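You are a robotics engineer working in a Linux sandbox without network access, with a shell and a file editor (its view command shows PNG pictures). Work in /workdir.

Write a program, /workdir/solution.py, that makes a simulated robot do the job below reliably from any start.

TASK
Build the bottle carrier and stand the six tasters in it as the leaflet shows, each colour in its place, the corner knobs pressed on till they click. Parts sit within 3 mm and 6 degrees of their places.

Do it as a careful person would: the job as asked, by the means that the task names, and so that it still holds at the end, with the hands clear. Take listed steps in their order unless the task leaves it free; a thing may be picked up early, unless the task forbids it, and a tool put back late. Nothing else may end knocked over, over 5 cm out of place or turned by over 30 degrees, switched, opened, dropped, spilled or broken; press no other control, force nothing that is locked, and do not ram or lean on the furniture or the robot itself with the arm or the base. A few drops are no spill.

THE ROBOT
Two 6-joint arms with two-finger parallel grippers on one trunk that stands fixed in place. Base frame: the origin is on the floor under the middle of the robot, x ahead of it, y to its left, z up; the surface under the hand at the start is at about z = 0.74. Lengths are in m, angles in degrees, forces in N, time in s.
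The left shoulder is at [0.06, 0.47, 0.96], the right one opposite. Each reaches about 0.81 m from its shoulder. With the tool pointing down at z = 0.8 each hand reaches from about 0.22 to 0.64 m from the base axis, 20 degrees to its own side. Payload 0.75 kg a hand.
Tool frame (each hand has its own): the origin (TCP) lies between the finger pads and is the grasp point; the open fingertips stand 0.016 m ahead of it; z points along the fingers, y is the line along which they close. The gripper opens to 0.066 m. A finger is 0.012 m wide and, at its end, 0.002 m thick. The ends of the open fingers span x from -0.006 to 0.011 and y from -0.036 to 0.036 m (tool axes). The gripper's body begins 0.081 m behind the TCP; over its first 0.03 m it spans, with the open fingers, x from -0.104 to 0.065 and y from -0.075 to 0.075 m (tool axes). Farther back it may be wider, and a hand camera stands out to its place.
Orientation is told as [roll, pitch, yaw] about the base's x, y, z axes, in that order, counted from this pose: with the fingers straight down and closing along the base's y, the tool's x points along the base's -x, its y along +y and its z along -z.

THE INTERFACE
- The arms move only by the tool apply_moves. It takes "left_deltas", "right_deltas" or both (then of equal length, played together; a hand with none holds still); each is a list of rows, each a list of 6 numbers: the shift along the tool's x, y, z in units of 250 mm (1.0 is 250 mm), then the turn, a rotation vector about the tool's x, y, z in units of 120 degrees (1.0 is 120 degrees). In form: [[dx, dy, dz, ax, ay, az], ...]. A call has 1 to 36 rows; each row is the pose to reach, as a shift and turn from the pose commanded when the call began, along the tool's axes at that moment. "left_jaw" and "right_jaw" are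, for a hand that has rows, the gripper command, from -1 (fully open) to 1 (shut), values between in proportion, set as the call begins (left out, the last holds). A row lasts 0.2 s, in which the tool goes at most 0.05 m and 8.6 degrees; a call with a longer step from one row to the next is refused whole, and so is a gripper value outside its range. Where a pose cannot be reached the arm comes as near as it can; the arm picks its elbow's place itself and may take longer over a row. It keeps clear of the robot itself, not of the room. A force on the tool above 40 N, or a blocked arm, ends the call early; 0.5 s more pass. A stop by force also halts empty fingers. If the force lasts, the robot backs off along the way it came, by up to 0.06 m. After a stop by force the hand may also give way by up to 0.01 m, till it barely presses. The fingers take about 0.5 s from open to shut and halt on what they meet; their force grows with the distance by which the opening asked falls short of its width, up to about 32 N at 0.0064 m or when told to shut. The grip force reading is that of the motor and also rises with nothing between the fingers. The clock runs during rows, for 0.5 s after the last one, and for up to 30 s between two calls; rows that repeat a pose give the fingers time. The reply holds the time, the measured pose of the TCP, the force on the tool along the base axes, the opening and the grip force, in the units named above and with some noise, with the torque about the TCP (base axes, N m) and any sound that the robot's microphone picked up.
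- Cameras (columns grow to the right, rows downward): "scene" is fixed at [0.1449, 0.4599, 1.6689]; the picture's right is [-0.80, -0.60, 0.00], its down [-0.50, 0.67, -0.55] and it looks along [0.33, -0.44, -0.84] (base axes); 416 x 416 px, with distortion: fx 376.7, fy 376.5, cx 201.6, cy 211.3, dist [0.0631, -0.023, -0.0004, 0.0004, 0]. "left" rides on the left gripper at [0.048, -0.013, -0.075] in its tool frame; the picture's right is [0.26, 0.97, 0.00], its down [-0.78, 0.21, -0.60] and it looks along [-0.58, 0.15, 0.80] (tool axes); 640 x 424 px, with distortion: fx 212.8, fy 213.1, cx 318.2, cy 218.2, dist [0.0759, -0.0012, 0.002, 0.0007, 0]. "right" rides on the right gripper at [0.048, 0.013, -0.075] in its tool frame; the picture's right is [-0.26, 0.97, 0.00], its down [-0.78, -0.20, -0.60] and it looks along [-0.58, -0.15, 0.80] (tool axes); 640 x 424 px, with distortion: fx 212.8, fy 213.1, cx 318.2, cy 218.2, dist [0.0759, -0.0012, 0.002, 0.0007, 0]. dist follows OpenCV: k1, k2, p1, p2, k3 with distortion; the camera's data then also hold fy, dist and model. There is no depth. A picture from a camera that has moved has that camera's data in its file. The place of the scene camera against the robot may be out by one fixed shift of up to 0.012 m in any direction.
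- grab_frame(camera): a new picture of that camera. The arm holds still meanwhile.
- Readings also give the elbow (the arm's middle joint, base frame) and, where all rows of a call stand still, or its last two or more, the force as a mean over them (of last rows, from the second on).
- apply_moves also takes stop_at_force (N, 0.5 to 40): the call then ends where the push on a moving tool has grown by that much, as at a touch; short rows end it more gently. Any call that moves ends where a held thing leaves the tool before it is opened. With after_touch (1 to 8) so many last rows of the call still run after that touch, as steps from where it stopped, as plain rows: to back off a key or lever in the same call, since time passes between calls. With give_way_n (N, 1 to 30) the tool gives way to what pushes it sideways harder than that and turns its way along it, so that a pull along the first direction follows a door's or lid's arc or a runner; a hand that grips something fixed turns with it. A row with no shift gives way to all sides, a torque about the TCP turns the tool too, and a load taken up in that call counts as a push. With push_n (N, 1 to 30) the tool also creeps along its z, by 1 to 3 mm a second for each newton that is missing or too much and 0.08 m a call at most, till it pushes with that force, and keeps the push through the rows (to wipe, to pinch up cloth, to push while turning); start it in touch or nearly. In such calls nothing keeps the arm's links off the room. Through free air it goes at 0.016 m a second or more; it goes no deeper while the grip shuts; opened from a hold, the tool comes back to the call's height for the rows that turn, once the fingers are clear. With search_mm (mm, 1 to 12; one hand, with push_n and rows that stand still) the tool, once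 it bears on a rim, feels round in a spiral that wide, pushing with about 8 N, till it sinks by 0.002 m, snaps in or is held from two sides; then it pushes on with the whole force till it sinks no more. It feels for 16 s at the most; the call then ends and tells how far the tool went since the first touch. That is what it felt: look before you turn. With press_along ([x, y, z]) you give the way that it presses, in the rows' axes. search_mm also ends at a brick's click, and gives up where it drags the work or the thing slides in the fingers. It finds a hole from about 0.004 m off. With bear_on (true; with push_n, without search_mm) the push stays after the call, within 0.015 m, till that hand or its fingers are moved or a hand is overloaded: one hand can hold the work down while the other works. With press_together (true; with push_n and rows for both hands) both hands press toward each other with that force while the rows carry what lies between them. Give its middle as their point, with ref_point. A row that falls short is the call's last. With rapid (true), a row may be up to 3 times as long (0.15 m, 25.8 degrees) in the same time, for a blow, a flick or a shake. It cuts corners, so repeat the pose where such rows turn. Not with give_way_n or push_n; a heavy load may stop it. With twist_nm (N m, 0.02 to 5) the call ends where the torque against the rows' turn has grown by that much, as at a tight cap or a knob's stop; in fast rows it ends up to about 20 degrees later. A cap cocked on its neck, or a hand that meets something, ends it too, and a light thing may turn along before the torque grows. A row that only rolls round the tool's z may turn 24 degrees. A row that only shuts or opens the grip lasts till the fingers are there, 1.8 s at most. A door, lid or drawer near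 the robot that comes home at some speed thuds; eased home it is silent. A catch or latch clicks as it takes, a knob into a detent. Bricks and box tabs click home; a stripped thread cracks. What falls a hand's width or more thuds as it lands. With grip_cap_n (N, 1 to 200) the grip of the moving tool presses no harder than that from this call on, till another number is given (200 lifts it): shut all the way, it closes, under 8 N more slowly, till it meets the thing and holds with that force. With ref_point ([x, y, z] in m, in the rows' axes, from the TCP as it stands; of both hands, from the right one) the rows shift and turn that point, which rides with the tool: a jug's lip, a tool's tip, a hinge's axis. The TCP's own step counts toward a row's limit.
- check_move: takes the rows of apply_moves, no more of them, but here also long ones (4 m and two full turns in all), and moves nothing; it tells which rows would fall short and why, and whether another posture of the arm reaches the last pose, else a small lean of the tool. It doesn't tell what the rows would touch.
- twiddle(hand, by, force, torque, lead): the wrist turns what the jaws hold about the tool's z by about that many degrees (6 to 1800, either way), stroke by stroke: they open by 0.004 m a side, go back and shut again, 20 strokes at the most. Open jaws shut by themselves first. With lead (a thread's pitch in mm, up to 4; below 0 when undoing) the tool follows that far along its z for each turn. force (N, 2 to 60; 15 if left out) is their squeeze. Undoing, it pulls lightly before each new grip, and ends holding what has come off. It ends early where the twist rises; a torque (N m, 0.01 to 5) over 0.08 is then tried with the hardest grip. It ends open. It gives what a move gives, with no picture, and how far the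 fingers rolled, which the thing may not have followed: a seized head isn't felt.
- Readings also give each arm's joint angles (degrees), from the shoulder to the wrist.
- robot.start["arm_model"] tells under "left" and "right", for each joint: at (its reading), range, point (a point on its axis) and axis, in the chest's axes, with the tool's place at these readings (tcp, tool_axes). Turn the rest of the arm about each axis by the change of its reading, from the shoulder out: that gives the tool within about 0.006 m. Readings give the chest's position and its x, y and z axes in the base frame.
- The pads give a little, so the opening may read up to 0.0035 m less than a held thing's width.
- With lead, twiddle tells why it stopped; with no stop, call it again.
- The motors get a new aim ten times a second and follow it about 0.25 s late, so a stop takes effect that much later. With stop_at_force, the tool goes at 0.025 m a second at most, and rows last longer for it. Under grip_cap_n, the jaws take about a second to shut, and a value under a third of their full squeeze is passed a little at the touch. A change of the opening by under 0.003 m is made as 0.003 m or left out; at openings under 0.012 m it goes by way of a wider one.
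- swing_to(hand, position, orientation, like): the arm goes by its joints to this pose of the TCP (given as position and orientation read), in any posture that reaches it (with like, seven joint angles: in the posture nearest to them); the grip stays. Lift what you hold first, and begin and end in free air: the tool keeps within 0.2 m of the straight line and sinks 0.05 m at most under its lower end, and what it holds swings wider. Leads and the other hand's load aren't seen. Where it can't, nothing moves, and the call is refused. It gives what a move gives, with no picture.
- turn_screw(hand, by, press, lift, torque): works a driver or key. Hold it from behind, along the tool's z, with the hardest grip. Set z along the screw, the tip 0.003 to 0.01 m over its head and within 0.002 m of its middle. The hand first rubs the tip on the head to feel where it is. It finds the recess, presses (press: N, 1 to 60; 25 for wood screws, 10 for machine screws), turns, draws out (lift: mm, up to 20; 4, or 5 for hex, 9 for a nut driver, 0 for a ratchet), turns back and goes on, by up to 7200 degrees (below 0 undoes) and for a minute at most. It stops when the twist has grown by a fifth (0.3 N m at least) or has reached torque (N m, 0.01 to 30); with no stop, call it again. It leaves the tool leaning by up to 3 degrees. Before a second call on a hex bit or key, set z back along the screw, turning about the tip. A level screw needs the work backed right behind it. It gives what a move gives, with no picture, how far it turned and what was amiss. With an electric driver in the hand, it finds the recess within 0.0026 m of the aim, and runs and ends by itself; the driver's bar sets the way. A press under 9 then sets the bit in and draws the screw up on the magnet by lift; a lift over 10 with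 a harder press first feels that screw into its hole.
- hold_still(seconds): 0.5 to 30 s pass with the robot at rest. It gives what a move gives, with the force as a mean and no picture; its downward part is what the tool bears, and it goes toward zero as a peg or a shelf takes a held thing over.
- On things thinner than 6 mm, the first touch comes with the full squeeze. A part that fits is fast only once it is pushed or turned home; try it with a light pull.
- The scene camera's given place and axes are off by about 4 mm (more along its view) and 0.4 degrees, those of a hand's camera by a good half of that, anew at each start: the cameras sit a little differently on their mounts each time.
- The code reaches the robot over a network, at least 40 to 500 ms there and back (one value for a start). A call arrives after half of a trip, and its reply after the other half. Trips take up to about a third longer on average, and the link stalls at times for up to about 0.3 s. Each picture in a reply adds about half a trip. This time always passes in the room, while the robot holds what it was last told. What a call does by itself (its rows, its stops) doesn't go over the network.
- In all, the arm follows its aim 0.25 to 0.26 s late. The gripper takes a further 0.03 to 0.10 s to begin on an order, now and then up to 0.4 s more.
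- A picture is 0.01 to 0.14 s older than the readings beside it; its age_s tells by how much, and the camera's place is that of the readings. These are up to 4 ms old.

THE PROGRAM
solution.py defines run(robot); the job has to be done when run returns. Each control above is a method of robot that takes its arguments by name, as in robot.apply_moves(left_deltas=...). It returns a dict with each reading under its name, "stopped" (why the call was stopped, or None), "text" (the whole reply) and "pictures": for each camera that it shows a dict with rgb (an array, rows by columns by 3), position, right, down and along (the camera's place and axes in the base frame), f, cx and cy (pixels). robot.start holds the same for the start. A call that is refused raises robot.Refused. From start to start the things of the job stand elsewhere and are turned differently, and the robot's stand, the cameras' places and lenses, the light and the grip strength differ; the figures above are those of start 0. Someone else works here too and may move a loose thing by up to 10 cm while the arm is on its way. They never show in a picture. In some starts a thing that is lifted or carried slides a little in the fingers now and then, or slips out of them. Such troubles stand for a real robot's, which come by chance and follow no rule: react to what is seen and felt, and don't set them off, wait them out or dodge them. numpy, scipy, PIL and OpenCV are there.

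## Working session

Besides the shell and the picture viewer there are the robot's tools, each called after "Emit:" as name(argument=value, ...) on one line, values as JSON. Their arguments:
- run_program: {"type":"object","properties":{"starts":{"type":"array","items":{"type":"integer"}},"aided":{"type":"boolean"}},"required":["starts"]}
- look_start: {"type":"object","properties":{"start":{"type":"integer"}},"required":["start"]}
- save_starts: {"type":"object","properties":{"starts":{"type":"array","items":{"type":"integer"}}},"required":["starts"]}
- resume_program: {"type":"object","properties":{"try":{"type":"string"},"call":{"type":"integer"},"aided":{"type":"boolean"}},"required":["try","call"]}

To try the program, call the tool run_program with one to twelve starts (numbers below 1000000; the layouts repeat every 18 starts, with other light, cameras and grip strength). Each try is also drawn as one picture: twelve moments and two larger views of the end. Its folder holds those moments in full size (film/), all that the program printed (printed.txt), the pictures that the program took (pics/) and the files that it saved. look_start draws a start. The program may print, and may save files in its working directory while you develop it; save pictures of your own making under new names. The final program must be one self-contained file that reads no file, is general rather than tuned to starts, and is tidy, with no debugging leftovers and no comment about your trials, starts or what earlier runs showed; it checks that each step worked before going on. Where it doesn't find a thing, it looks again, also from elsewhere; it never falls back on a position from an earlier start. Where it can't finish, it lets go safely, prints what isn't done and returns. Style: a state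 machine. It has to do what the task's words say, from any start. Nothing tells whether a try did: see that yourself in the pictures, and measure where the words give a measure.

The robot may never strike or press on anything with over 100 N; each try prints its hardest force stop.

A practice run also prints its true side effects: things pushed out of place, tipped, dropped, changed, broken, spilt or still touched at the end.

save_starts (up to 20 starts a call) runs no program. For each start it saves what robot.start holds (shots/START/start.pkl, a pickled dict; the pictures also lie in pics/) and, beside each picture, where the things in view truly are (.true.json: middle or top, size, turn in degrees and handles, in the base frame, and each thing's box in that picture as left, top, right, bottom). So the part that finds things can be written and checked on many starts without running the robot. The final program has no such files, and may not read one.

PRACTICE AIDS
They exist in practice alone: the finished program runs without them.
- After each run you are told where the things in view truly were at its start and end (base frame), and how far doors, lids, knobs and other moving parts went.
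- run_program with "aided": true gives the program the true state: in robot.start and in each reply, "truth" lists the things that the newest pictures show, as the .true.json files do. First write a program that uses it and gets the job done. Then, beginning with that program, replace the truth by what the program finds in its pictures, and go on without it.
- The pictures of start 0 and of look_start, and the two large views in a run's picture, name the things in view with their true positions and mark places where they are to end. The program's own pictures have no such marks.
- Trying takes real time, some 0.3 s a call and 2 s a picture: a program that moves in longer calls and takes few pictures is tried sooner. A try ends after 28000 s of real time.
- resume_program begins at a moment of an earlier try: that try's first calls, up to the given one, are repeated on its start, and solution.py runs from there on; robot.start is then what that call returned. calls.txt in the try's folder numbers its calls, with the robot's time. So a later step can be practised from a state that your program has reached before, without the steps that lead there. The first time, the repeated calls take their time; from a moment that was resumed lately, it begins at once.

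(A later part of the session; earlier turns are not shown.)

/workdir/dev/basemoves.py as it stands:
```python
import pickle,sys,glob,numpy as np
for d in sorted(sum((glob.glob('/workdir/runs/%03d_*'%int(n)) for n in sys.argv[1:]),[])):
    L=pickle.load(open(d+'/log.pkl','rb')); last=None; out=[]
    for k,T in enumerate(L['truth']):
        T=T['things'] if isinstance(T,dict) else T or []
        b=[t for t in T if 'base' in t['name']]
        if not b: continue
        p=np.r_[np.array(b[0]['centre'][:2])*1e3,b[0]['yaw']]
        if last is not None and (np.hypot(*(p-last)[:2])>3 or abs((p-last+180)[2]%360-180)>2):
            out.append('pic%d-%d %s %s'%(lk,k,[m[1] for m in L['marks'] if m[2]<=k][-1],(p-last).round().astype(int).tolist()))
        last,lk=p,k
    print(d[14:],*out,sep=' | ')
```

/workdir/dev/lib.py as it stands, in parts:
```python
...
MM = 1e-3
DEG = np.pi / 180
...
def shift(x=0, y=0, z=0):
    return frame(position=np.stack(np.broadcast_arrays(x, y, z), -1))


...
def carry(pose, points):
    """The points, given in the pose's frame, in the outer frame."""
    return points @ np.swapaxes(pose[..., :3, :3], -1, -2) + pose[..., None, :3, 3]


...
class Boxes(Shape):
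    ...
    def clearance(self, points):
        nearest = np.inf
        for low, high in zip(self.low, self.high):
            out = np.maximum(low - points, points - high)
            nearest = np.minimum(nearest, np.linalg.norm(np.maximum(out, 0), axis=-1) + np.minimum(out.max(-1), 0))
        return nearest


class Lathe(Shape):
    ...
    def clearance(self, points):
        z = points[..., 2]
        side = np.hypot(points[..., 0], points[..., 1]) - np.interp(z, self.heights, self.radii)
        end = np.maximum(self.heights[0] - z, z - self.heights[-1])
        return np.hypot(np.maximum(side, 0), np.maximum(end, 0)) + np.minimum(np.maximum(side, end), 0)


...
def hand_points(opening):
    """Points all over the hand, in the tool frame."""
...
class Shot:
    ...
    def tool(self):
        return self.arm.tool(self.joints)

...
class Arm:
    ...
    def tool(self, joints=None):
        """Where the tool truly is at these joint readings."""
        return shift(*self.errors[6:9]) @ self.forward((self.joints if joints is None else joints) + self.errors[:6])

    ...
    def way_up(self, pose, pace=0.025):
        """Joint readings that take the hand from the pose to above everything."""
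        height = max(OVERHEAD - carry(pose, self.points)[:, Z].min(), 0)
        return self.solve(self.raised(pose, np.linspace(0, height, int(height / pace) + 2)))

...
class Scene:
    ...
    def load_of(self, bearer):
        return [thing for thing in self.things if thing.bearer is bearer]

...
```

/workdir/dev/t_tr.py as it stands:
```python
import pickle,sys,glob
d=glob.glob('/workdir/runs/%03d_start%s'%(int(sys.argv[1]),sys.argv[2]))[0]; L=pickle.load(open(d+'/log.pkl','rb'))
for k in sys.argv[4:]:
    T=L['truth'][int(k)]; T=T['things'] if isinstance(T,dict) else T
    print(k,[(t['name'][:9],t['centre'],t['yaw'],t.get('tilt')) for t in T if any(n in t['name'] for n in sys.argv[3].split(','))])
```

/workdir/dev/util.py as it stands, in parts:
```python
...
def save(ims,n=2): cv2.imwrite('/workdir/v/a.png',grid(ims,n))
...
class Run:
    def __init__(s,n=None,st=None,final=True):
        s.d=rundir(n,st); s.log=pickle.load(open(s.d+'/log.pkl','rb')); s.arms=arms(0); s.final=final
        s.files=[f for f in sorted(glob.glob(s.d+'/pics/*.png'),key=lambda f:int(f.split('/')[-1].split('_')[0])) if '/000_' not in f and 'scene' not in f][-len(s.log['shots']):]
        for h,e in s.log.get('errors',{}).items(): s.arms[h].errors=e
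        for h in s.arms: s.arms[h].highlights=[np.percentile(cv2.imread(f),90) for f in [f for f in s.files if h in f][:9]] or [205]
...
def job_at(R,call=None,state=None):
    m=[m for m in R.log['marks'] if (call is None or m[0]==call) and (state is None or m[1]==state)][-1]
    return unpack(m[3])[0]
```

```bash
cd /workdir/dev; grep -A36 "^\[753 pick" ../runs/046_start82/said.txt | cut -c1-170; python t_tr.py 46 82 base,knob 249 250 251 252 253 | cut -c1-400;  grep -B14 -A3 "^\[893 check" ../runs/046_start82/said.txt | cut -c1-170;
```

```text
[753 pick knob r pic246]
  find_again pic246 0.88 90 [-1.  -0.4  0.9  0.3  1.5 -0. ]
  find_again pic247 0.90 83 [-0.1  0.3 -1.   0.3  0.3  0. ]
  find_again pic247 0.80 173 [ 0.8  0.1 -0.6 -0.6 -0.2 -0. ]
[762 bring knob r pic248]
[763 inspect knob r pic248]
  pic248 n764 [-0.8 -0.3 19.2 -0.1  0.5 -0. ]  B0.66 [ 0.2 -0.  -0.1] H0.84  F -2.5 
[764 aim knob r pic249]
  pic249 n766 [-0.2 -0.3 10.  -0.1  0.1 -0.2]  B0.65 [-0.1 -0.3  0.1] H0.79  F -1.6 
[766 dip knob r pic250]
  pic250 n768 [-0.1 -0.2  1.8  0.1  0.6  0.1]  B0.64 [-0.5 -0.8 -0.3] H0.71  F -0.7 
[768 lower knob r pic251]
[770 press knob r pic251]
  press 10.0 [4.6, 5.5, 14.4] [-0.2 -0.8 -2. ]
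  SOUND heard: snap
  press 14.0 [0.7, 1.1, 14.6] [-0.3 -1.  -2.3]
  press -0.0 [-2.2, -2.7, -1.6] [-0.6 -1.3 -3.1]
[781 check knob r pic252]
  seated 0.86 [ 0.1 -0.3  0.6  0.   1.4 -0. ]
[787 choose knob r pic254]
[787 pick red bottle r pic254]
  find_again pic254 0.81 248 [-0.5 -0.   1.3 -0.1  0.7 -0. ]
  find_again pic255 0.73 252 [-0.2  0.2  0.6 -0.2 -0.2  0. ]
  find_again pic255 0.76 499 [ 0.1 -0.1 -0.1 -0.1  0.1  0. ]
[797 bring red bottle r pic256]
[800 inspect red bottle r pic256]
  pic256 n803 [-7.8 -3.2 84.   0.4  0.6  2.6] W0.81 B0.78 [ 2.4  3.  -2.5] H0.70 [ 0.9 -2.8 -0.3] F 1.1 T dz-3 t0
[803 insert red bottle r pic258]
  pic258 n810 [-1.7 -0.7 36.4  0.3  0.1  0. ] W0.82 B0.76 [-0.1 -0.5 -0.1] H0.60  F -3.6 T dz-0 t0
[810 centre red bottle r pic260]
  pic260 n815 [-0.5 -0.8  0.7 -0.2 -0.  -0.2]  B0.74 [-0.2  0.1 -0.1] H0.47  F -1.4 T dz-1 t1
[819 check red bottle r pic261]
  seated 0.55 [ 0.3 -1.1  0.2  0.  -0.  -0. ]
[826 choose red bottle r pic263]
[826 pick yellow bottle r pic263]
  find_again pic263 0.80 221 [-0.3  0.2  1.1 -1.   0.7  0. ]
  find_again pic264 0.65 257 [-0.4  0.1 -0.5 -0.1  0.2  0. ]
249 [('carrier b', [0.356, 0.056, 0.782], -1.0, 0)]
250 [('carrier b', [0.356, 0.056, 0.782], -1.0, 0)]
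251 [('carrier b', [0.356, 0.055, 0.782], -1.0, 0)]
252 [('carrier b', [0.368, 0.069, 0.782], -3.0, 0)]
253 [('carrier b', [0.368, 0.069, 0.782], -3.0, 0)]
[854 check yellow bottle r pic270]
  seated 0.64 [-1.1  0.1 -0.2  0.  -0.  -0. ]
[861 choose yellow bottle r pic272]
[861 pick green bottle r pic272]
  find_again pic272 0.92 124 [ 0.1 -1.8 -3.9 -0.8 -0.2  0. ]
  find_again pic273 0.96 111 [ 0.5 -0.3  1.6  0.  -0.9 -0. ]
  find_again pic273 0.94 237 [-0.1  0.2 -0.5  0.2  0.2 -0. ]
[870 bring green bottle r pic274]
[873 inspect green bottle r pic274]
  pic274 n876 [ 5.1 -0.6 84.5 -0.5 -0.8  0.3] W0.79 B0.75 [0.1 0.  0. ] H0.84 [ 1.1  5.9 -0.1] F -1.8 T dz-2 t1
[876 insert green bottle r pic276]
  pic276 n883 [-1.4 -0.7 36.8  0.   0.2  0.1] W0.78 B0.77 [-0.1  0.1 -0. ] H0.76  F -1.5 T dz-2 t1
[883 centre green bottle r pic278]
  pic278 n888 [-2.7  0.7  3.5  0.4  1.6 -0. ]  B0.68 [0.2 0.1 0. ] H0.82 [-0.8  1.2  1.4] F -2.9 T dz-4 t1
[893 check green bottle r pic279]
  seated 0.64 [ 1.6  0.8 -0.2  0.   0.  -0. ]
[900 choose green bottle r pic281]
[900 pick green bottle r pic281]
```

```bash
cd /workdir/dev; python basemoves.py 36 37 38 39 40 41 42 2>&1 | sed 's/| pic[0-9]*-[0-9]* place_base \[[^]]*\]//g' | grep "|" | cut -c1-260; cat > t_w.py <<'E'
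from util import *
R=Run(46,82); J=job_at(R,781,'check'); a=J.arm; S=J.scene
print(a.joints/DEG, a.aim/DEG)
tip=shift(4.75*MM,0,15.5*MM)
P=a.way_up(a.tool(),0.012); print(((a.tool(P)@tip)[:,:3,3]-(a.tool()@tip)[:3,3])*1e3); print(P/DEG)
sol=[(t.shape,t.pose) for t in [S.base]+S.load_of(S.base)]
print(S.clearance(carry(a.tool(P),hand_points(0)),sol,0.1).min(-1)*1e3)
E
OMP_NUM_THREADS=1 python t_w.py; sed -n 769,790p ../runs/046_start82/calls.txt
```

```text
036_start22  | pic68-69 lower [3, -1, 0]
036_start23   | pic231-232 inspect [17, 0, -1] | pic232-233 reroute [33, 23, 311]
036_start25   | pic87-88 inspect [6, -9, 5]
036_start29     | pic160-161 inspect [-10, -6, 7]
038_start30  | pic127-128 inspect [-22, -4, 0] | pic128-129 reroute [-36, -48, -222]
038_start38  | pic101-102 inspect [-2, -7, -1] | pic149-150 inspect [-1, 3, -1]
[55.33 59.97 38.09  4.73 51.   -2.44] [55.38 58.37 37.25  4.75 50.94 -2.17]
[[-0.   -0.    0.  ]
 [-0.   -0.   11.95]
 [-0.   -0.   23.91]
 [-0.    0.   35.86]
 [ 0.    0.   47.82]]
[[55.33 59.97 38.09  4.73 51.   -2.44]
 [55.33 59.31 37.09  4.66 52.66 -2.33]
 [55.33 58.77 35.84  4.6  54.44 -2.22]
 [55.33 58.39 34.31  4.53 56.36 -2.11]
 [55.33 58.18 32.43  4.47 58.44 -2.  ]]
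[ -2.51   9.44  21.39  33.35 100.  ]
769 2052.1 s apply_moves
770 2053.6 s apply_moves
771 2055.5 s apply_moves
772 2057.0 s apply_moves
773 2057.2 s grab_frame
774 2059.0 s apply_moves
775 2060.5 s apply_moves
776 2062.1 s apply_moves
777 2063.8 s apply_moves
778 2065.8 s apply_moves
779 2067.5 s apply_moves
780 2069.3 s apply_moves
781 2071.1 s apply_moves
782 2073.4 s apply_moves
783 2074.9 s apply_moves
784 2078.2 s apply_moves
785 2078.4 s grab_frame
786 2083.5 s apply_moves
787 2083.7 s grab_frame
788 2091.1 s apply_moves
789 2098.6 s apply_moves
790 2098.8 s grab_frame
```

```bash
cd /workdir; ls runs/046_start84 runs/046_start84/film
```

```text
runs/046_start84:
calls.txt
film
film.png
log.pkl
pics
printed.txt
said.txt
solution.py

runs/046_start84/film:
00_0s.png
01_64s.png
02_113s.png
03_220s.png
04_405s.png
05_568s.png
06_882s.png
07_1149s.png
08_1486s.png
09_1849s.png
10_2167s.png
11_2634s.png
```

View /workdir/runs/046_start84/film.png

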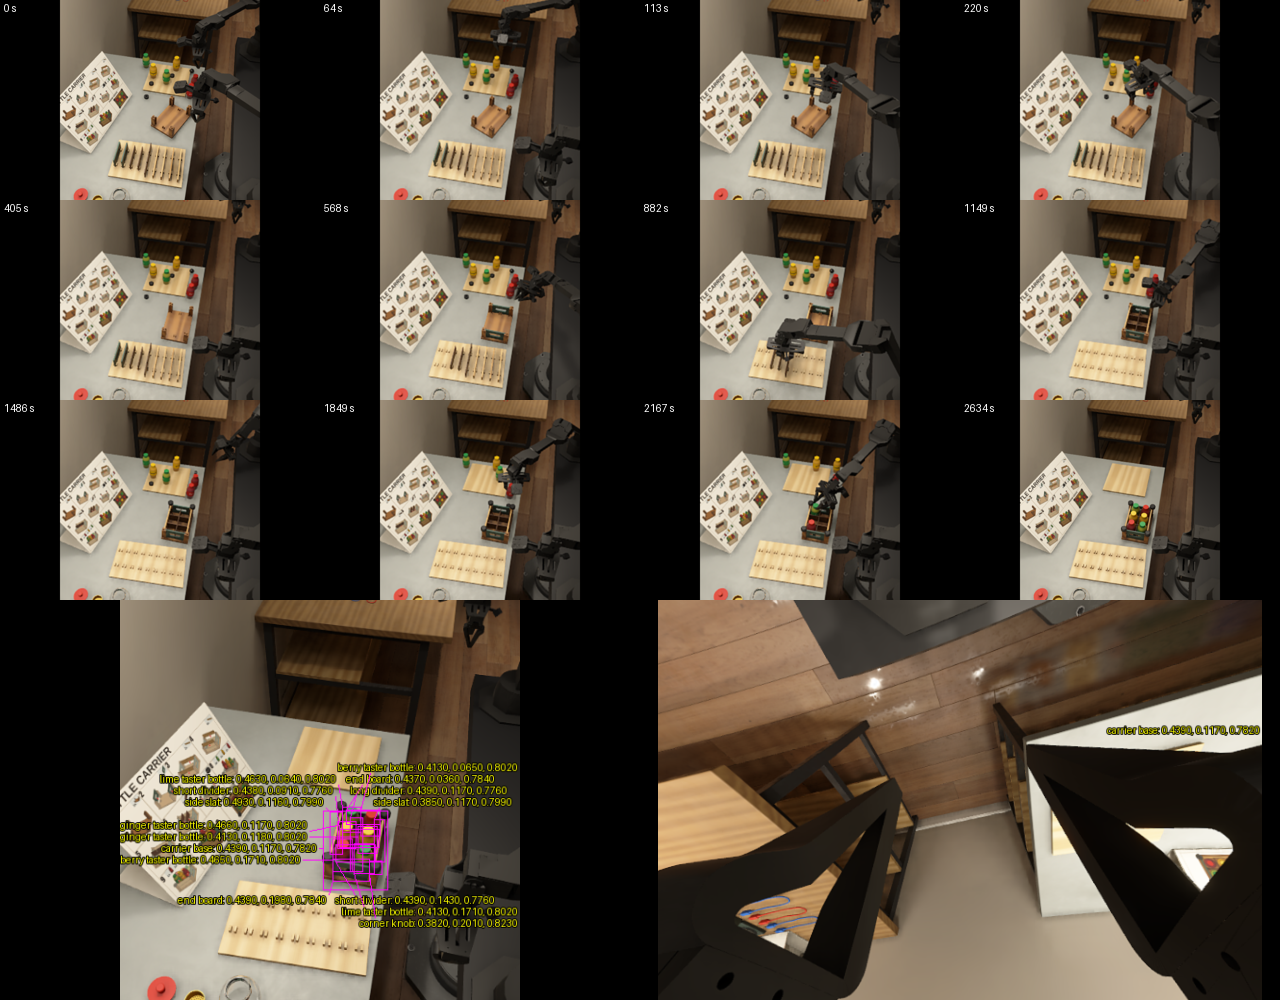

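```bash
cd /workdir/dev; cat > t_leaf.py <<'E'
from util import *
ims=[]; ref=None
sift=cv2.SIFT_create(4000)
R=Run(45,65); ref=np.ascontiguousarray(R[111].rgb[::-1,::-1,::-1]); ref=cv2.resize(ref[40:230,440:640],None,fx=2,fy=2,interpolation=cv2.INTER_CUBIC)
k0,d0=sift.detectAndCompute(cv2.cvtColor(ref,cv2.COLOR_BGR2GRAY),None)
runs={}
for d in sorted(glob.glob('/workdir/runs/0[34]*')):
    if len(glob.glob(d+'/pics/*.png'))>200: runs[int(d.split('start')[1])%18]=d
for lay in range(18):
    best=(0,None)
    if lay not in runs: print('none',lay); continue
    for f in sorted(glob.glob(runs[lay]+'/pics/*.png'))[3:200:3]:
        im=cv2.imread(f); g=cv2.cvtColor(im,cv2.COLOR_BGR2GRAY); k,dd=sift.detectAndCompute(g,None)
        if dd is None or len(k)<10: continue
        m=[a for a,b in cv2.BFMatcher().knnMatch(d0,dd,k=2) if a.distance<.78*b.distance]
        if len(m)<10: continue
        H,inl=cv2.findHomography(np.float32([k[a.trainIdx].pt for a in m]),np.float32([k0[a.queryIdx].pt for a in m]),cv2.RANSAC,5)
        if H is not None and inl.sum()>best[0] and len({tuple(np.round(k[a.trainIdx].pt)) for a,i in zip(m,inl) if i})>10: best=(inl.sum(),cv2.warpPerspective(im,H,ref.shape[1::-1]))
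    im=best[1] if best[0] else np.zeros_like(ref); im=cv2.resize(im[190:380,100:380],(210,143)); cv2.putText(im,str(lay),(2,18),0,.6,(255,0,0),2); ims.append(im)
save(ims,6)
E
OMP_NUM_THREADS=1 timeout 550 python t_leaf.py
```

```text
(no output)
```

View /workdir/v/a.png

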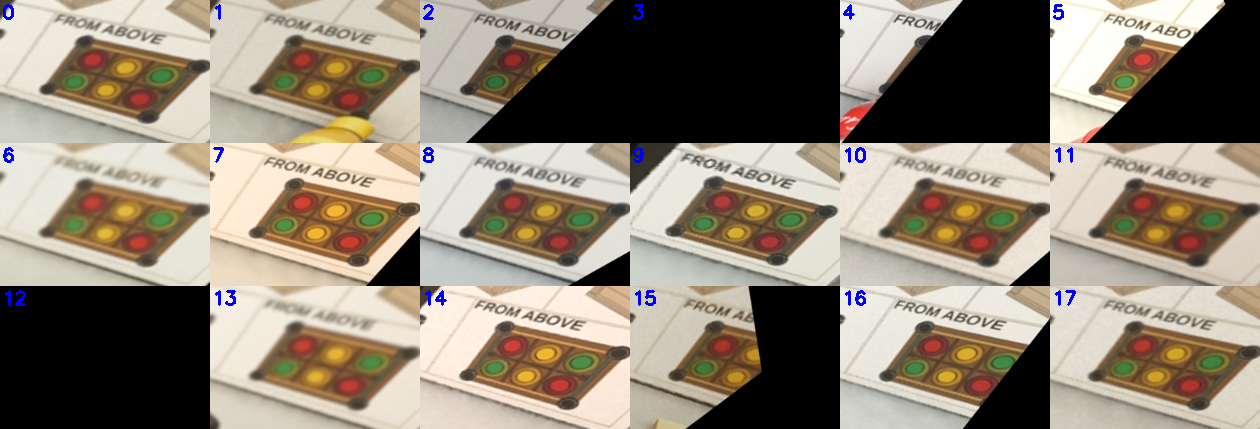

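```bash
cd /workdir/dev; cat src/10_geometry.py src/20_shapes.py src/50_calibration.py
```

```text
"""Builds the bottle carrier and stands the six tasters in it.

Everything is found with the hand cameras, by fitting the edges of shape models to the pictures.
The carrier's base serves as the gauge on which each arm learns the errors of its own readings.
Poses are 4 x 4 matrices in the base frame; lengths are in m and angles in rad.
"""
from collections import namedtuple
from copy import copy
from functools import cache, cached_property
from itertools import product

import cv2
import numpy as np
from scipy import ndimage
from scipy.optimize import least_squares
from scipy.spatial.transform import Rotation

MM = 1e-3
DEG = np.pi / 180
TABLE = 0.74
X, Y, Z = 0, 1, 2
UP = np.array([0.0, 0.0, 1.0])
CHANCE = np.random.default_rng(0)


class Trouble(Exception):
    """A step did not work out."""


# ---------------------------------------------------------------- poses

def frame(rotation=np.eye(3), position=(0, 0, 0)):
    rotation, position = np.asarray(rotation, float), np.asarray(position, float)
    pose = np.zeros(np.broadcast_shapes(rotation.shape[:-2], position.shape[:-1]) + (4, 4))
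    pose[..., :3, :3], pose[..., :3, 3], pose[..., 3, 3] = rotation, position, 1
    return pose


def shift(x=0, y=0, z=0):
    return frame(position=np.stack(np.broadcast_arrays(x, y, z), -1))


def turn(axis, angle):
    pose = frame(position=np.zeros(np.shape(angle) + (3,)))
    i, j = (axis + 1) % 3, (axis + 2) % 3
    pose[..., i, i] = pose[..., j, j] = np.cos(angle)
    pose[..., j, i], pose[..., i, j] = np.sin(angle), -np.sin(angle)
    return pose


def inverse(pose):
    back = np.swapaxes(pose[..., :3, :3], -1, -2)
    return frame(back, -(back @ pose[..., :3, 3:])[..., 0])


def carry(pose, points):
    """The points, given in the pose's frame, in the outer frame."""
    return points @ np.swapaxes(pose[..., :3, :3], -1, -2) + pose[..., None, :3, 3]


def motion(vector):
    """The pose for a shift and a rotation vector."""
    vector = np.array(vector, float)
    return frame(Rotation.from_rotvec(vector[..., 3:]).as_matrix(), vector[..., :3])


def gap(start, end):
    """Shift and rotation vector from one pose to another, in the axes of the first."""
    step = inverse(start) @ end
    return np.concatenate([step[..., :3, 3], Rotation.from_matrix(step[..., :3, :3]).as_rotvec()], -1)


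def unit(vector):
    return vector / np.maximum(np.linalg.norm(vector, axis=-1, keepdims=True), 1e-12)


def along(axis, position):
    """A pose at the position whose z is the given axis."""
    axis = unit(np.asarray(axis, float))
    first = unit(np.cross(np.eye(3)[np.abs(axis).argmin()], axis))
    return frame(np.column_stack([first, np.cross(axis, first), axis]), position)


def on_table(x, y, yaw=0):
    return shift(x, y, TABLE) @ turn(Z, yaw)


def heading(pose):
    return np.arctan2(pose[1, 0], pose[0, 0])


def upright(pose):
    return pose[Z, Z] > np.cos(10 * DEG)


def distance(first, second):
    return np.linalg.norm(first[..., :3, 3] - second[..., :3, 3], axis=-1)


def spread(shifts, turns):
    """Six standard deviations from mm and degrees, each given as one number or three."""
    return np.r_[np.broadcast_to(shifts, 3) * MM, np.broadcast_to(turns, 3) * DEG]


DOWN = turn(Y, np.pi)


# ---------------------------------------------------------------- shapes

class Shape:
    def play(self, points):
        """How far these points of its edges may truly be from where the shape has them."""
        return np.zeros(len(points))


class Boxes(Shape):
    """A solid made of boxes, each given as (x0, x1, y0, y1, z0, z1) in mm."""

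    def __init__(self, boxes):
        self.low, self.high = np.sort(np.reshape(boxes, (-1, 3, 2)) * MM).transpose(2, 0, 1)
        self.half = self.high.max(0)
        self.radius = np.linalg.norm(np.maximum(-self.low, self.high), axis=1).max()

    @cached_property
    def edges(self):
        points, tangents = [], []
        for low, high, (a, u, v) in ((l, h, e) for l, h in zip(self.low, self.high)
                                     for e in product(range(3), (0, 1), (0, 1))):
            b, c = (a + 1) % 3, (a + 2) % 3
            count = max(1, round((high[a] - low[a]) / (2.5 * MM)))
            share = np.zeros((count, 3))
            share[:, a], share[:, b], share[:, c] = (np.arange(count) + 0.5) / count, u, v
            line = low + share * (high - low)
            probes = [0.2 * MM * (i * np.eye(3)[b] + j * np.eye(3)[c]) for i in (-1, 1) for j in (-1, 1)]
            line = line[sum(self.clearance(line + probe) < 0 for probe in probes) == 1]
            points.append(line)
            tangents.append(np.tile(np.eye(3)[a], (len(line), 1)))
        return np.vstack(points), np.vstack(tangents)

    @property
    def skin(self):
        return self.edges[0][::3]

    def outline(self, eye):
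        """Points and tangents of the edges that may show from the eye."""
        return self.edges

    def hides(self, points, eye):
        way = eye - points
        way = np.where(np.abs(way) < 1e-9, 1e-9, way)[:, None]
        first = (self.low + 0.05 * MM - points[:, None]) / way
        last = (self.high - 0.05 * MM - points[:, None]) / way
        enter, leave = np.minimum(first, last).max(2), np.maximum(first, last).min(2)
        return ((enter < leave) & (leave > 0) & (enter < 1)).any(1)

    def clearance(self, points):
        nearest = np.inf
        for low, high in zip(self.low, self.high):
            out = np.maximum(low - points, points - high)
            nearest = np.minimum(nearest, np.linalg.norm(np.maximum(out, 0), axis=-1) + np.minimum(out.max(-1), 0))
        return nearest


class Lathe(Shape):
    """A solid turned about z, given as (radius, z, whether that ring shows as a line) in mm, bottom first."""

    def __init__(self, rings):
        radii, heights, lines = np.transpose(rings)
        self.radii, self.heights, self.lines = radii * MM, heights * MM, lines > 0
        self.half = np.array([self.radii.max(), self.radii.max(), self.heights[-1]])
        self.radius = np.hypot(self.radii, self.heights).max()

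    @cached_property
    def plain(self):
        """The same solid, showing its silhouette only."""
        return Lathe(np.transpose([self.radii / MM, self.heights / MM, 0 * self.radii]))

    @cached_property
    def skin(self):
        angle, z = np.meshgrid(np.arange(12) * 30 * DEG, np.linspace(-self.half[Z], self.half[Z], 9))
        r = np.interp(z, self.heights, self.radii)
        return np.stack([r * np.cos(angle), r * np.sin(angle), z], -1).reshape(-1, 3)

    def outline(self, eye):
        """Points and tangents of the silhouette and of the rings that may show from the eye."""
        r, z = self.radii, self.heights
        dr, dz = np.diff(r), np.diff(z)
        bearing, away = np.arctan2(eye[1], eye[0]), np.hypot(eye[0], eye[1]) + 1e-9
        limit = (r[:-1] + dr * (eye[2] - z[:-1]) / dz) / away
        points, tangents = [], []
        for i in np.flatnonzero(np.abs(limit) < 1):
            count = max(1, round(np.hypot(dr[i], dz[i]) / (2 * MM)))
            for angle in bearing + np.arccos(limit[i]) * np.array([-1, 1]):
                out = np.array([np.cos(angle), np.sin(angle), 0])
                step = dr[i] * out + dz[i] * UP
                points.append(r[i] * out + z[i] * UP + np.outer((np.arange(count) + 0.5) / count, step))
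                tangents.append(np.tile(unit(step), (count, 1)))
        limit = np.r_[2 * np.sign(eye[2] - z[0]), limit, 2 * np.sign(z[-1] - eye[2])]
        for i in range(len(r)):
            angle = np.linspace(0, 2 * np.pi, round(np.pi * r[i] / MM), endpoint=False)
            if not self.lines[i]:
                facing = np.cos(angle - bearing)
                angle = angle[(facing > limit[i]) != (facing > limit[i + 1])]
            out = np.column_stack([np.cos(angle), np.sin(angle), 0 * angle])
            points.append(r[i] * out + z[i] * UP)
            tangents.append(np.cross(UP, out))
        return np.vstack(points), np.vstack(tangents)

    def hides(self, points, eye):
        way = unit(eye - points)
        middle = -(points * way).sum(1, keepdims=True)
        steps = np.maximum(middle + np.linspace(-self.radius, self.radius, 48), 0)
        return (self.clearance(points[:, None] + steps[..., None] * way[:, None]) < -0.15 * MM).any(1)

    def clearance(self, points):
        z = points[..., 2]
        side = np.hypot(points[..., 0], points[..., 1]) - np.interp(z, self.heights, self.radii)
        end = np.maximum(self.heights[0] - z, z - self.heights[-1])
        return np.hypot(np.maximum(side, 0), np.maximum(end, 0)) + np.minimum(np.maximum(side, end), 0)


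class Group(Shape):
    """Several shapes that move as one, each given with its pose; the others sit loosely in the first."""

    def __init__(self, members):
        self.members = members
        self.skin = np.vstack([carry(pose, shape.skin) for shape, pose in members])

    def outline(self, eye):
        parts = [(shape.outline(carry(inverse(pose), eye[None])[0]), pose) for shape, pose in self.members]
        return (np.vstack([carry(pose, points) for (points, _), pose in parts]),
                np.vstack([tangents @ pose[:3, :3].T for (_, tangents), pose in parts]))

    def hides(self, points, eye):
        return hidden(points, eye, self.members)

    def play(self, points):
        shape, pose = self.members[0]
        return np.where(shape.clearance(carry(inverse(pose), points)) > 0.15 * MM, 0.8 * MM, 0)


def hidden(points, eye, solids):
    """Which of the points one of the solids, each given with its pose, hides from the eye."""
    covered = np.zeros(len(points), bool)
    for shape, pose in solids:
        local, origin = carry(inverse(pose), points), carry(inverse(pose), eye[None])[0]
        passing = np.linalg.norm(np.cross(unit(local - origin), origin), axis=1) < shape.radius
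        covered[passing] |= shape.hides(local[passing], origin)
    return covered


class Wires(Shape):
    """Straight edges, each given by its two ends."""

    def __init__(self, ends):
        self.edges = (np.vstack([np.linspace(a, b, 24) for a, b in ends]),
                      np.repeat(unit(ends[:, 1] - ends[:, 0]), 24, axis=0))

    def outline(self, eye):
        return self.edges

    def hides(self, points, eye):
        return np.zeros(len(points), bool)


def mirrored(*boxes):
    """The boxes in all four quadrants."""
    return [(i * x0, i * x1, j * y0, j * y1, z0, z1)
            for x0, x1, y0, y1, z0, z1 in boxes for i in (-1, 1) for j in (-1, 1)]


def plank(length, thickness, height):
    return -length / 2, length / 2, -thickness / 2, thickness / 2, -height / 2, height / 2


# The origins of base, tray and rack lie on the table under their middles; the parts have theirs in their middle.
FLOOR, POST_TOP = 13.7 * MM, 74 * MM
BASE = Boxes([(-93, 93, -66.5, 66.5, 0, 13.5)] + mirrored(
    (76.35, 90.7, 49.8, 64.2, 13.5, 74), (70.8, 76.35, 57.9, 64.2, 13.5, 74),
    (84.4, 90.7, 44.2, 49.8, 13.5, 74), (70.8, 77, 44.2, 50.5, 13.5, 74), (68, 76.5, 2.2, 6.6, 13.5, 27)))
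POSTS = shift(*np.array(list(product((-80.7, 80.7), (-54.2, 54.2)))).T * MM)
PEG = Lathe([(4, 0, 1), (4, 10, 1)])
SLAT = Boxes([plank(151, 6, 30)])
END_BOARD = Boxes([plank(98, 6, 60)])
LONG_DIVIDER = Boxes([(-76.5, 76.5, -2, 2, -22, 0), (-76.5, -29, -2, 2, 0, 22), (-23.5, 23.5, -2, 2, 0, 22),
                      (29, 76.5, -2, 2, 0, 22)])
SHORT_DIVIDER = Boxes([(-50, 50, -2, 2, 0, 22), (-50, -2.7, -2, 2, -22, 0), (2.7, 50, -2, 2, -22, 0)])
KNOB = Lathe([(4.1, -8.02, 1), (13.8, -8, 1), (13.8, 4, 0), (10.4, 8, 1)])
BOTTLE = Lathe([(20, -48, 1), (22, -45, 0), (22, -22, 1), (22, 11, 1), (21, 17, 0), (18, 25, 0), (12.5, 33.4, 0),
                (13.3, 33.5, 1), (13.3, 48, 1)])
TRAY = Boxes([(-124.5, 124.5, -119.5, 119.5, 0, 10)])
RACK = Boxes([(-95, 95, -164, 164, 0, 10)])
SHAPES = {"slat": SLAT, "long divider": LONG_DIVIDER, "short divider": SHORT_DIVIDER, "end board": END_BOARD,
          "knob": KNOB, "red bottle": BOTTLE, "yellow bottle": BOTTLE, "green bottle": BOTTLE,
          "base": BASE, "tray": TRAY, "rack": RACK}
BOARDS = SLAT, END_BOARD, LONG_DIVIDER, SHORT_DIVIDER
RACKED = [(name, shift(y=36 * MM * (place - 4), z=RACK.half[Z] + SHAPES[name].half[Z])) for place, name in enumerate(
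    4 * ["slat"] + ["long divider"] + 2 * ["short divider"] + 2 * ["end board"])]

# Finger corners as (x, y beyond half the opening, z) in the tool frame; each group is convex.
FINGER = [np.array(corners) * MM for corners in (
    [(x, y, 15.5) for x in (0.8, 8.7) for y in (0.2, 2.3)]
    + [(x, y, z) for x, z in ((-26, -50), (-26, -55), (20, -42)) for y in (6, 25)],
    [(x, y, z) for x, z in ((20, -40), (26, -43), (28, -48), (27, -54), (22, -60), (-20, -55)) for y in (6, 25.5)],
    [(x, y, z) for x, z in ((22, -58), (28, -73), (28, -80), (-20, -80), (-20, -55)) for y in (7, 25)])]
FINGER_EDGES = np.array([[(9.28, 3.36, 14), (15.91, 16.6, -18)], [(-2.14, 0.21, 13.5), (-23.07, 6, -45)]]) * MM
# The middle of the pads, where a thing is held.
PAD = shift(4.3 * MM, 0, 9 * MM)


def hand_bulk(opening):
    """The hand as a solid that hides things from another camera."""
    half = opening / 2 / MM
    fingers = ((-8, 12, 9, -2, 17), (-21, 19, 19, -22, -2), (-32, 32, 29, -67, -22))
    return Boxes([(back, front, -half - thick, half + thick, top, tip) for back, front, thick, top, tip in fingers]
                 + [(-43, 64, -82, 82, -115, -67), (-125, -43, -29, 29, -175, -80)])


def shell(back, front, half_width, heights):
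    """Points on the underside and the walls of a block, too close together for a bottle's cap to pass between."""
    xs, ys = (np.linspace(a, b, int((b - a) / 21) + 2) for a, b in ((back, front), (-half_width, half_width)))
    return [(x, y, z) for x, y, z in product(xs, ys, heights)
            if z == heights[0] or x in (back, front) or abs(y) == half_width]


@cache
def hand_points(opening):
    """Points all over the hand, in the tool frame."""
    sections = ((15.5, 0.8, 8.7, 2.3), (8, -3, 9.5, 5), (0, -6, 10, 8), (-10, -13, 14, 13), (-20, -19, 17, 18),
                (-32, -23, 21, 23), (-44, -27, 27, 28), (-58, -31, 31, 28))
    fingers = [(x, side * (opening / 2 / MM + y), z) for z, back, front, thick in sections for side in (-1, 1)
               for x in np.linspace(back, front, 3) for y in (thick / 4, thick)]
    rail, camera = shell(-43, 39, 82, (-67, -92, -115)), shell(44, 64, 38, (-68, -92, -115))
    motor, wrist = shell(-125, -63, 29, (-90, -118, -146, -175)), shell(-30, 30, 30, (-145, -175, -205, -235))
    return np.array(fingers + rail + camera + motor + wrist) * MM

# ---------------------------------------------------------------- calibration

Sighting = namedtuple("Sighting", "arm joints seen weight spot")


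def weight_of(information, floor):
    """The matrix that turns an error of a fitted pose into standard deviations."""
    return np.linalg.cholesky(np.linalg.inv(np.linalg.inv(information + np.eye(6)) + np.diag(floor ** 2))).T


class Calibration:
    """Estimates the errors of both arms from the fingers and the base as their cameras see them."""

    def __init__(self, arms):
        self.arms, self.fingers, self.sightings, self.spots = arms, {}, [], []

    def see_fingers(self, shots):
        """Finds the fingers in the mean of some pictures, where they stand out against a blurred room."""
        mean = copy(shots[0])
        mean.light, mean.free = np.mean([shot.light for shot in shots], axis=0), np.ones(mean.rgb.shape[:2], bool)
        edges = FINGER_EDGES + [0, mean.opening / 2, 0]
        shape = Wires(np.vstack([edges, edges * [1, -1, 1]]))
        found = best_of(fit(shape, mean.tool @ shift(x, y), [mean], spread(5, 0.4), (12, 8, 5, 3, 2, 2))
                        for x, y in product(span(4 * MM, 4 * MM), repeat=2))
        if found.score < 0.6:
            raise Trouble(f"the {mean.arm.side} camera doesn't show its fingers clearly")
        mount = inverse(found.pose) @ mean.pose
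        self.fingers[mean.arm] = mount, weight_of(found.information, spread(0.15, 0.05))
        mean.arm.errors[9:] = gap(mean.arm.seat, mount)

    def forget_base(self):
        self.sightings, self.spots = [], []
        for arm in self.arms:
            arm.errors[:9] = 0

    def new_spot(self, pose):
        """From now on the base stands near this pose."""
        self.spots.append([pose[0, 3], pose[1, 3], heading(pose)])

    @property
    def base(self):
        return on_table(*self.spots[-1])

    def see_base(self, shot, found):
        pose = min((found.pose, found.pose @ turn(Z, np.pi)), key=lambda p: np.abs(gap(self.base, p)[5]))
        flip = np.kron(np.eye(2), (inverse(pose) @ found.pose)[:3, :3])
        self.sightings.append(Sighting(shot.arm, shot.joints, inverse(shot.pose) @ pose,
                                       weight_of(flip @ found.information @ flip, spread(0.35, 0.15)),
                                       len(self.spots) - 1))

    def update(self):
        """Solves for the errors and for where the base stood; drops sightings that don't agree with the rest."""
        start = np.r_[np.ravel([arm.errors for arm in self.arms]), np.ravel(self.spots)]
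        scale = np.r_[ERROR_DOUBT, ERROR_DOUBT, np.tile([5 * MM, 5 * MM, DEG], len(self.spots))]
        misses = self.misses(least_squares(self.misses, start, x_scale=scale, loss="soft_l1", f_scale=1.5).x)
        worst = np.linalg.norm(misses[:6 * len(self.sightings)].reshape(-1, 6), axis=1)
        if worst.max(initial=0) > 12:
            del self.sightings[worst.argmax()]
            self.update()

    def misses(self, values):
        for arm, errors in zip(self.arms, values[:30].reshape(2, 15)):
            arm.errors = errors.copy()
        self.spots = values[30:].reshape(-1, 3).tolist()
        rows = np.zeros((len(self.sightings), 6))
        for arm in self.arms:
            own = [i for i, sighting in enumerate(self.sightings) if sighting.arm is arm]
            if own:
                joints, seen, weight, spot = map(np.array, zip(*(self.sightings[i][1:] for i in own)))
                errors = gap(arm.camera(joints) @ seen, on_table(*np.array(self.spots)[spot].T))
                rows[own] = (weight @ errors[..., None])[..., 0]
        fingers = [weight @ gap(inverse(mount), inverse(arm.mount)) for arm, (mount, weight) in self.fingers.items()]
        return np.r_[rows.ravel(), np.ravel(fingers), values[:30] / np.tile(ERROR_DOUBT, 2)]
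```

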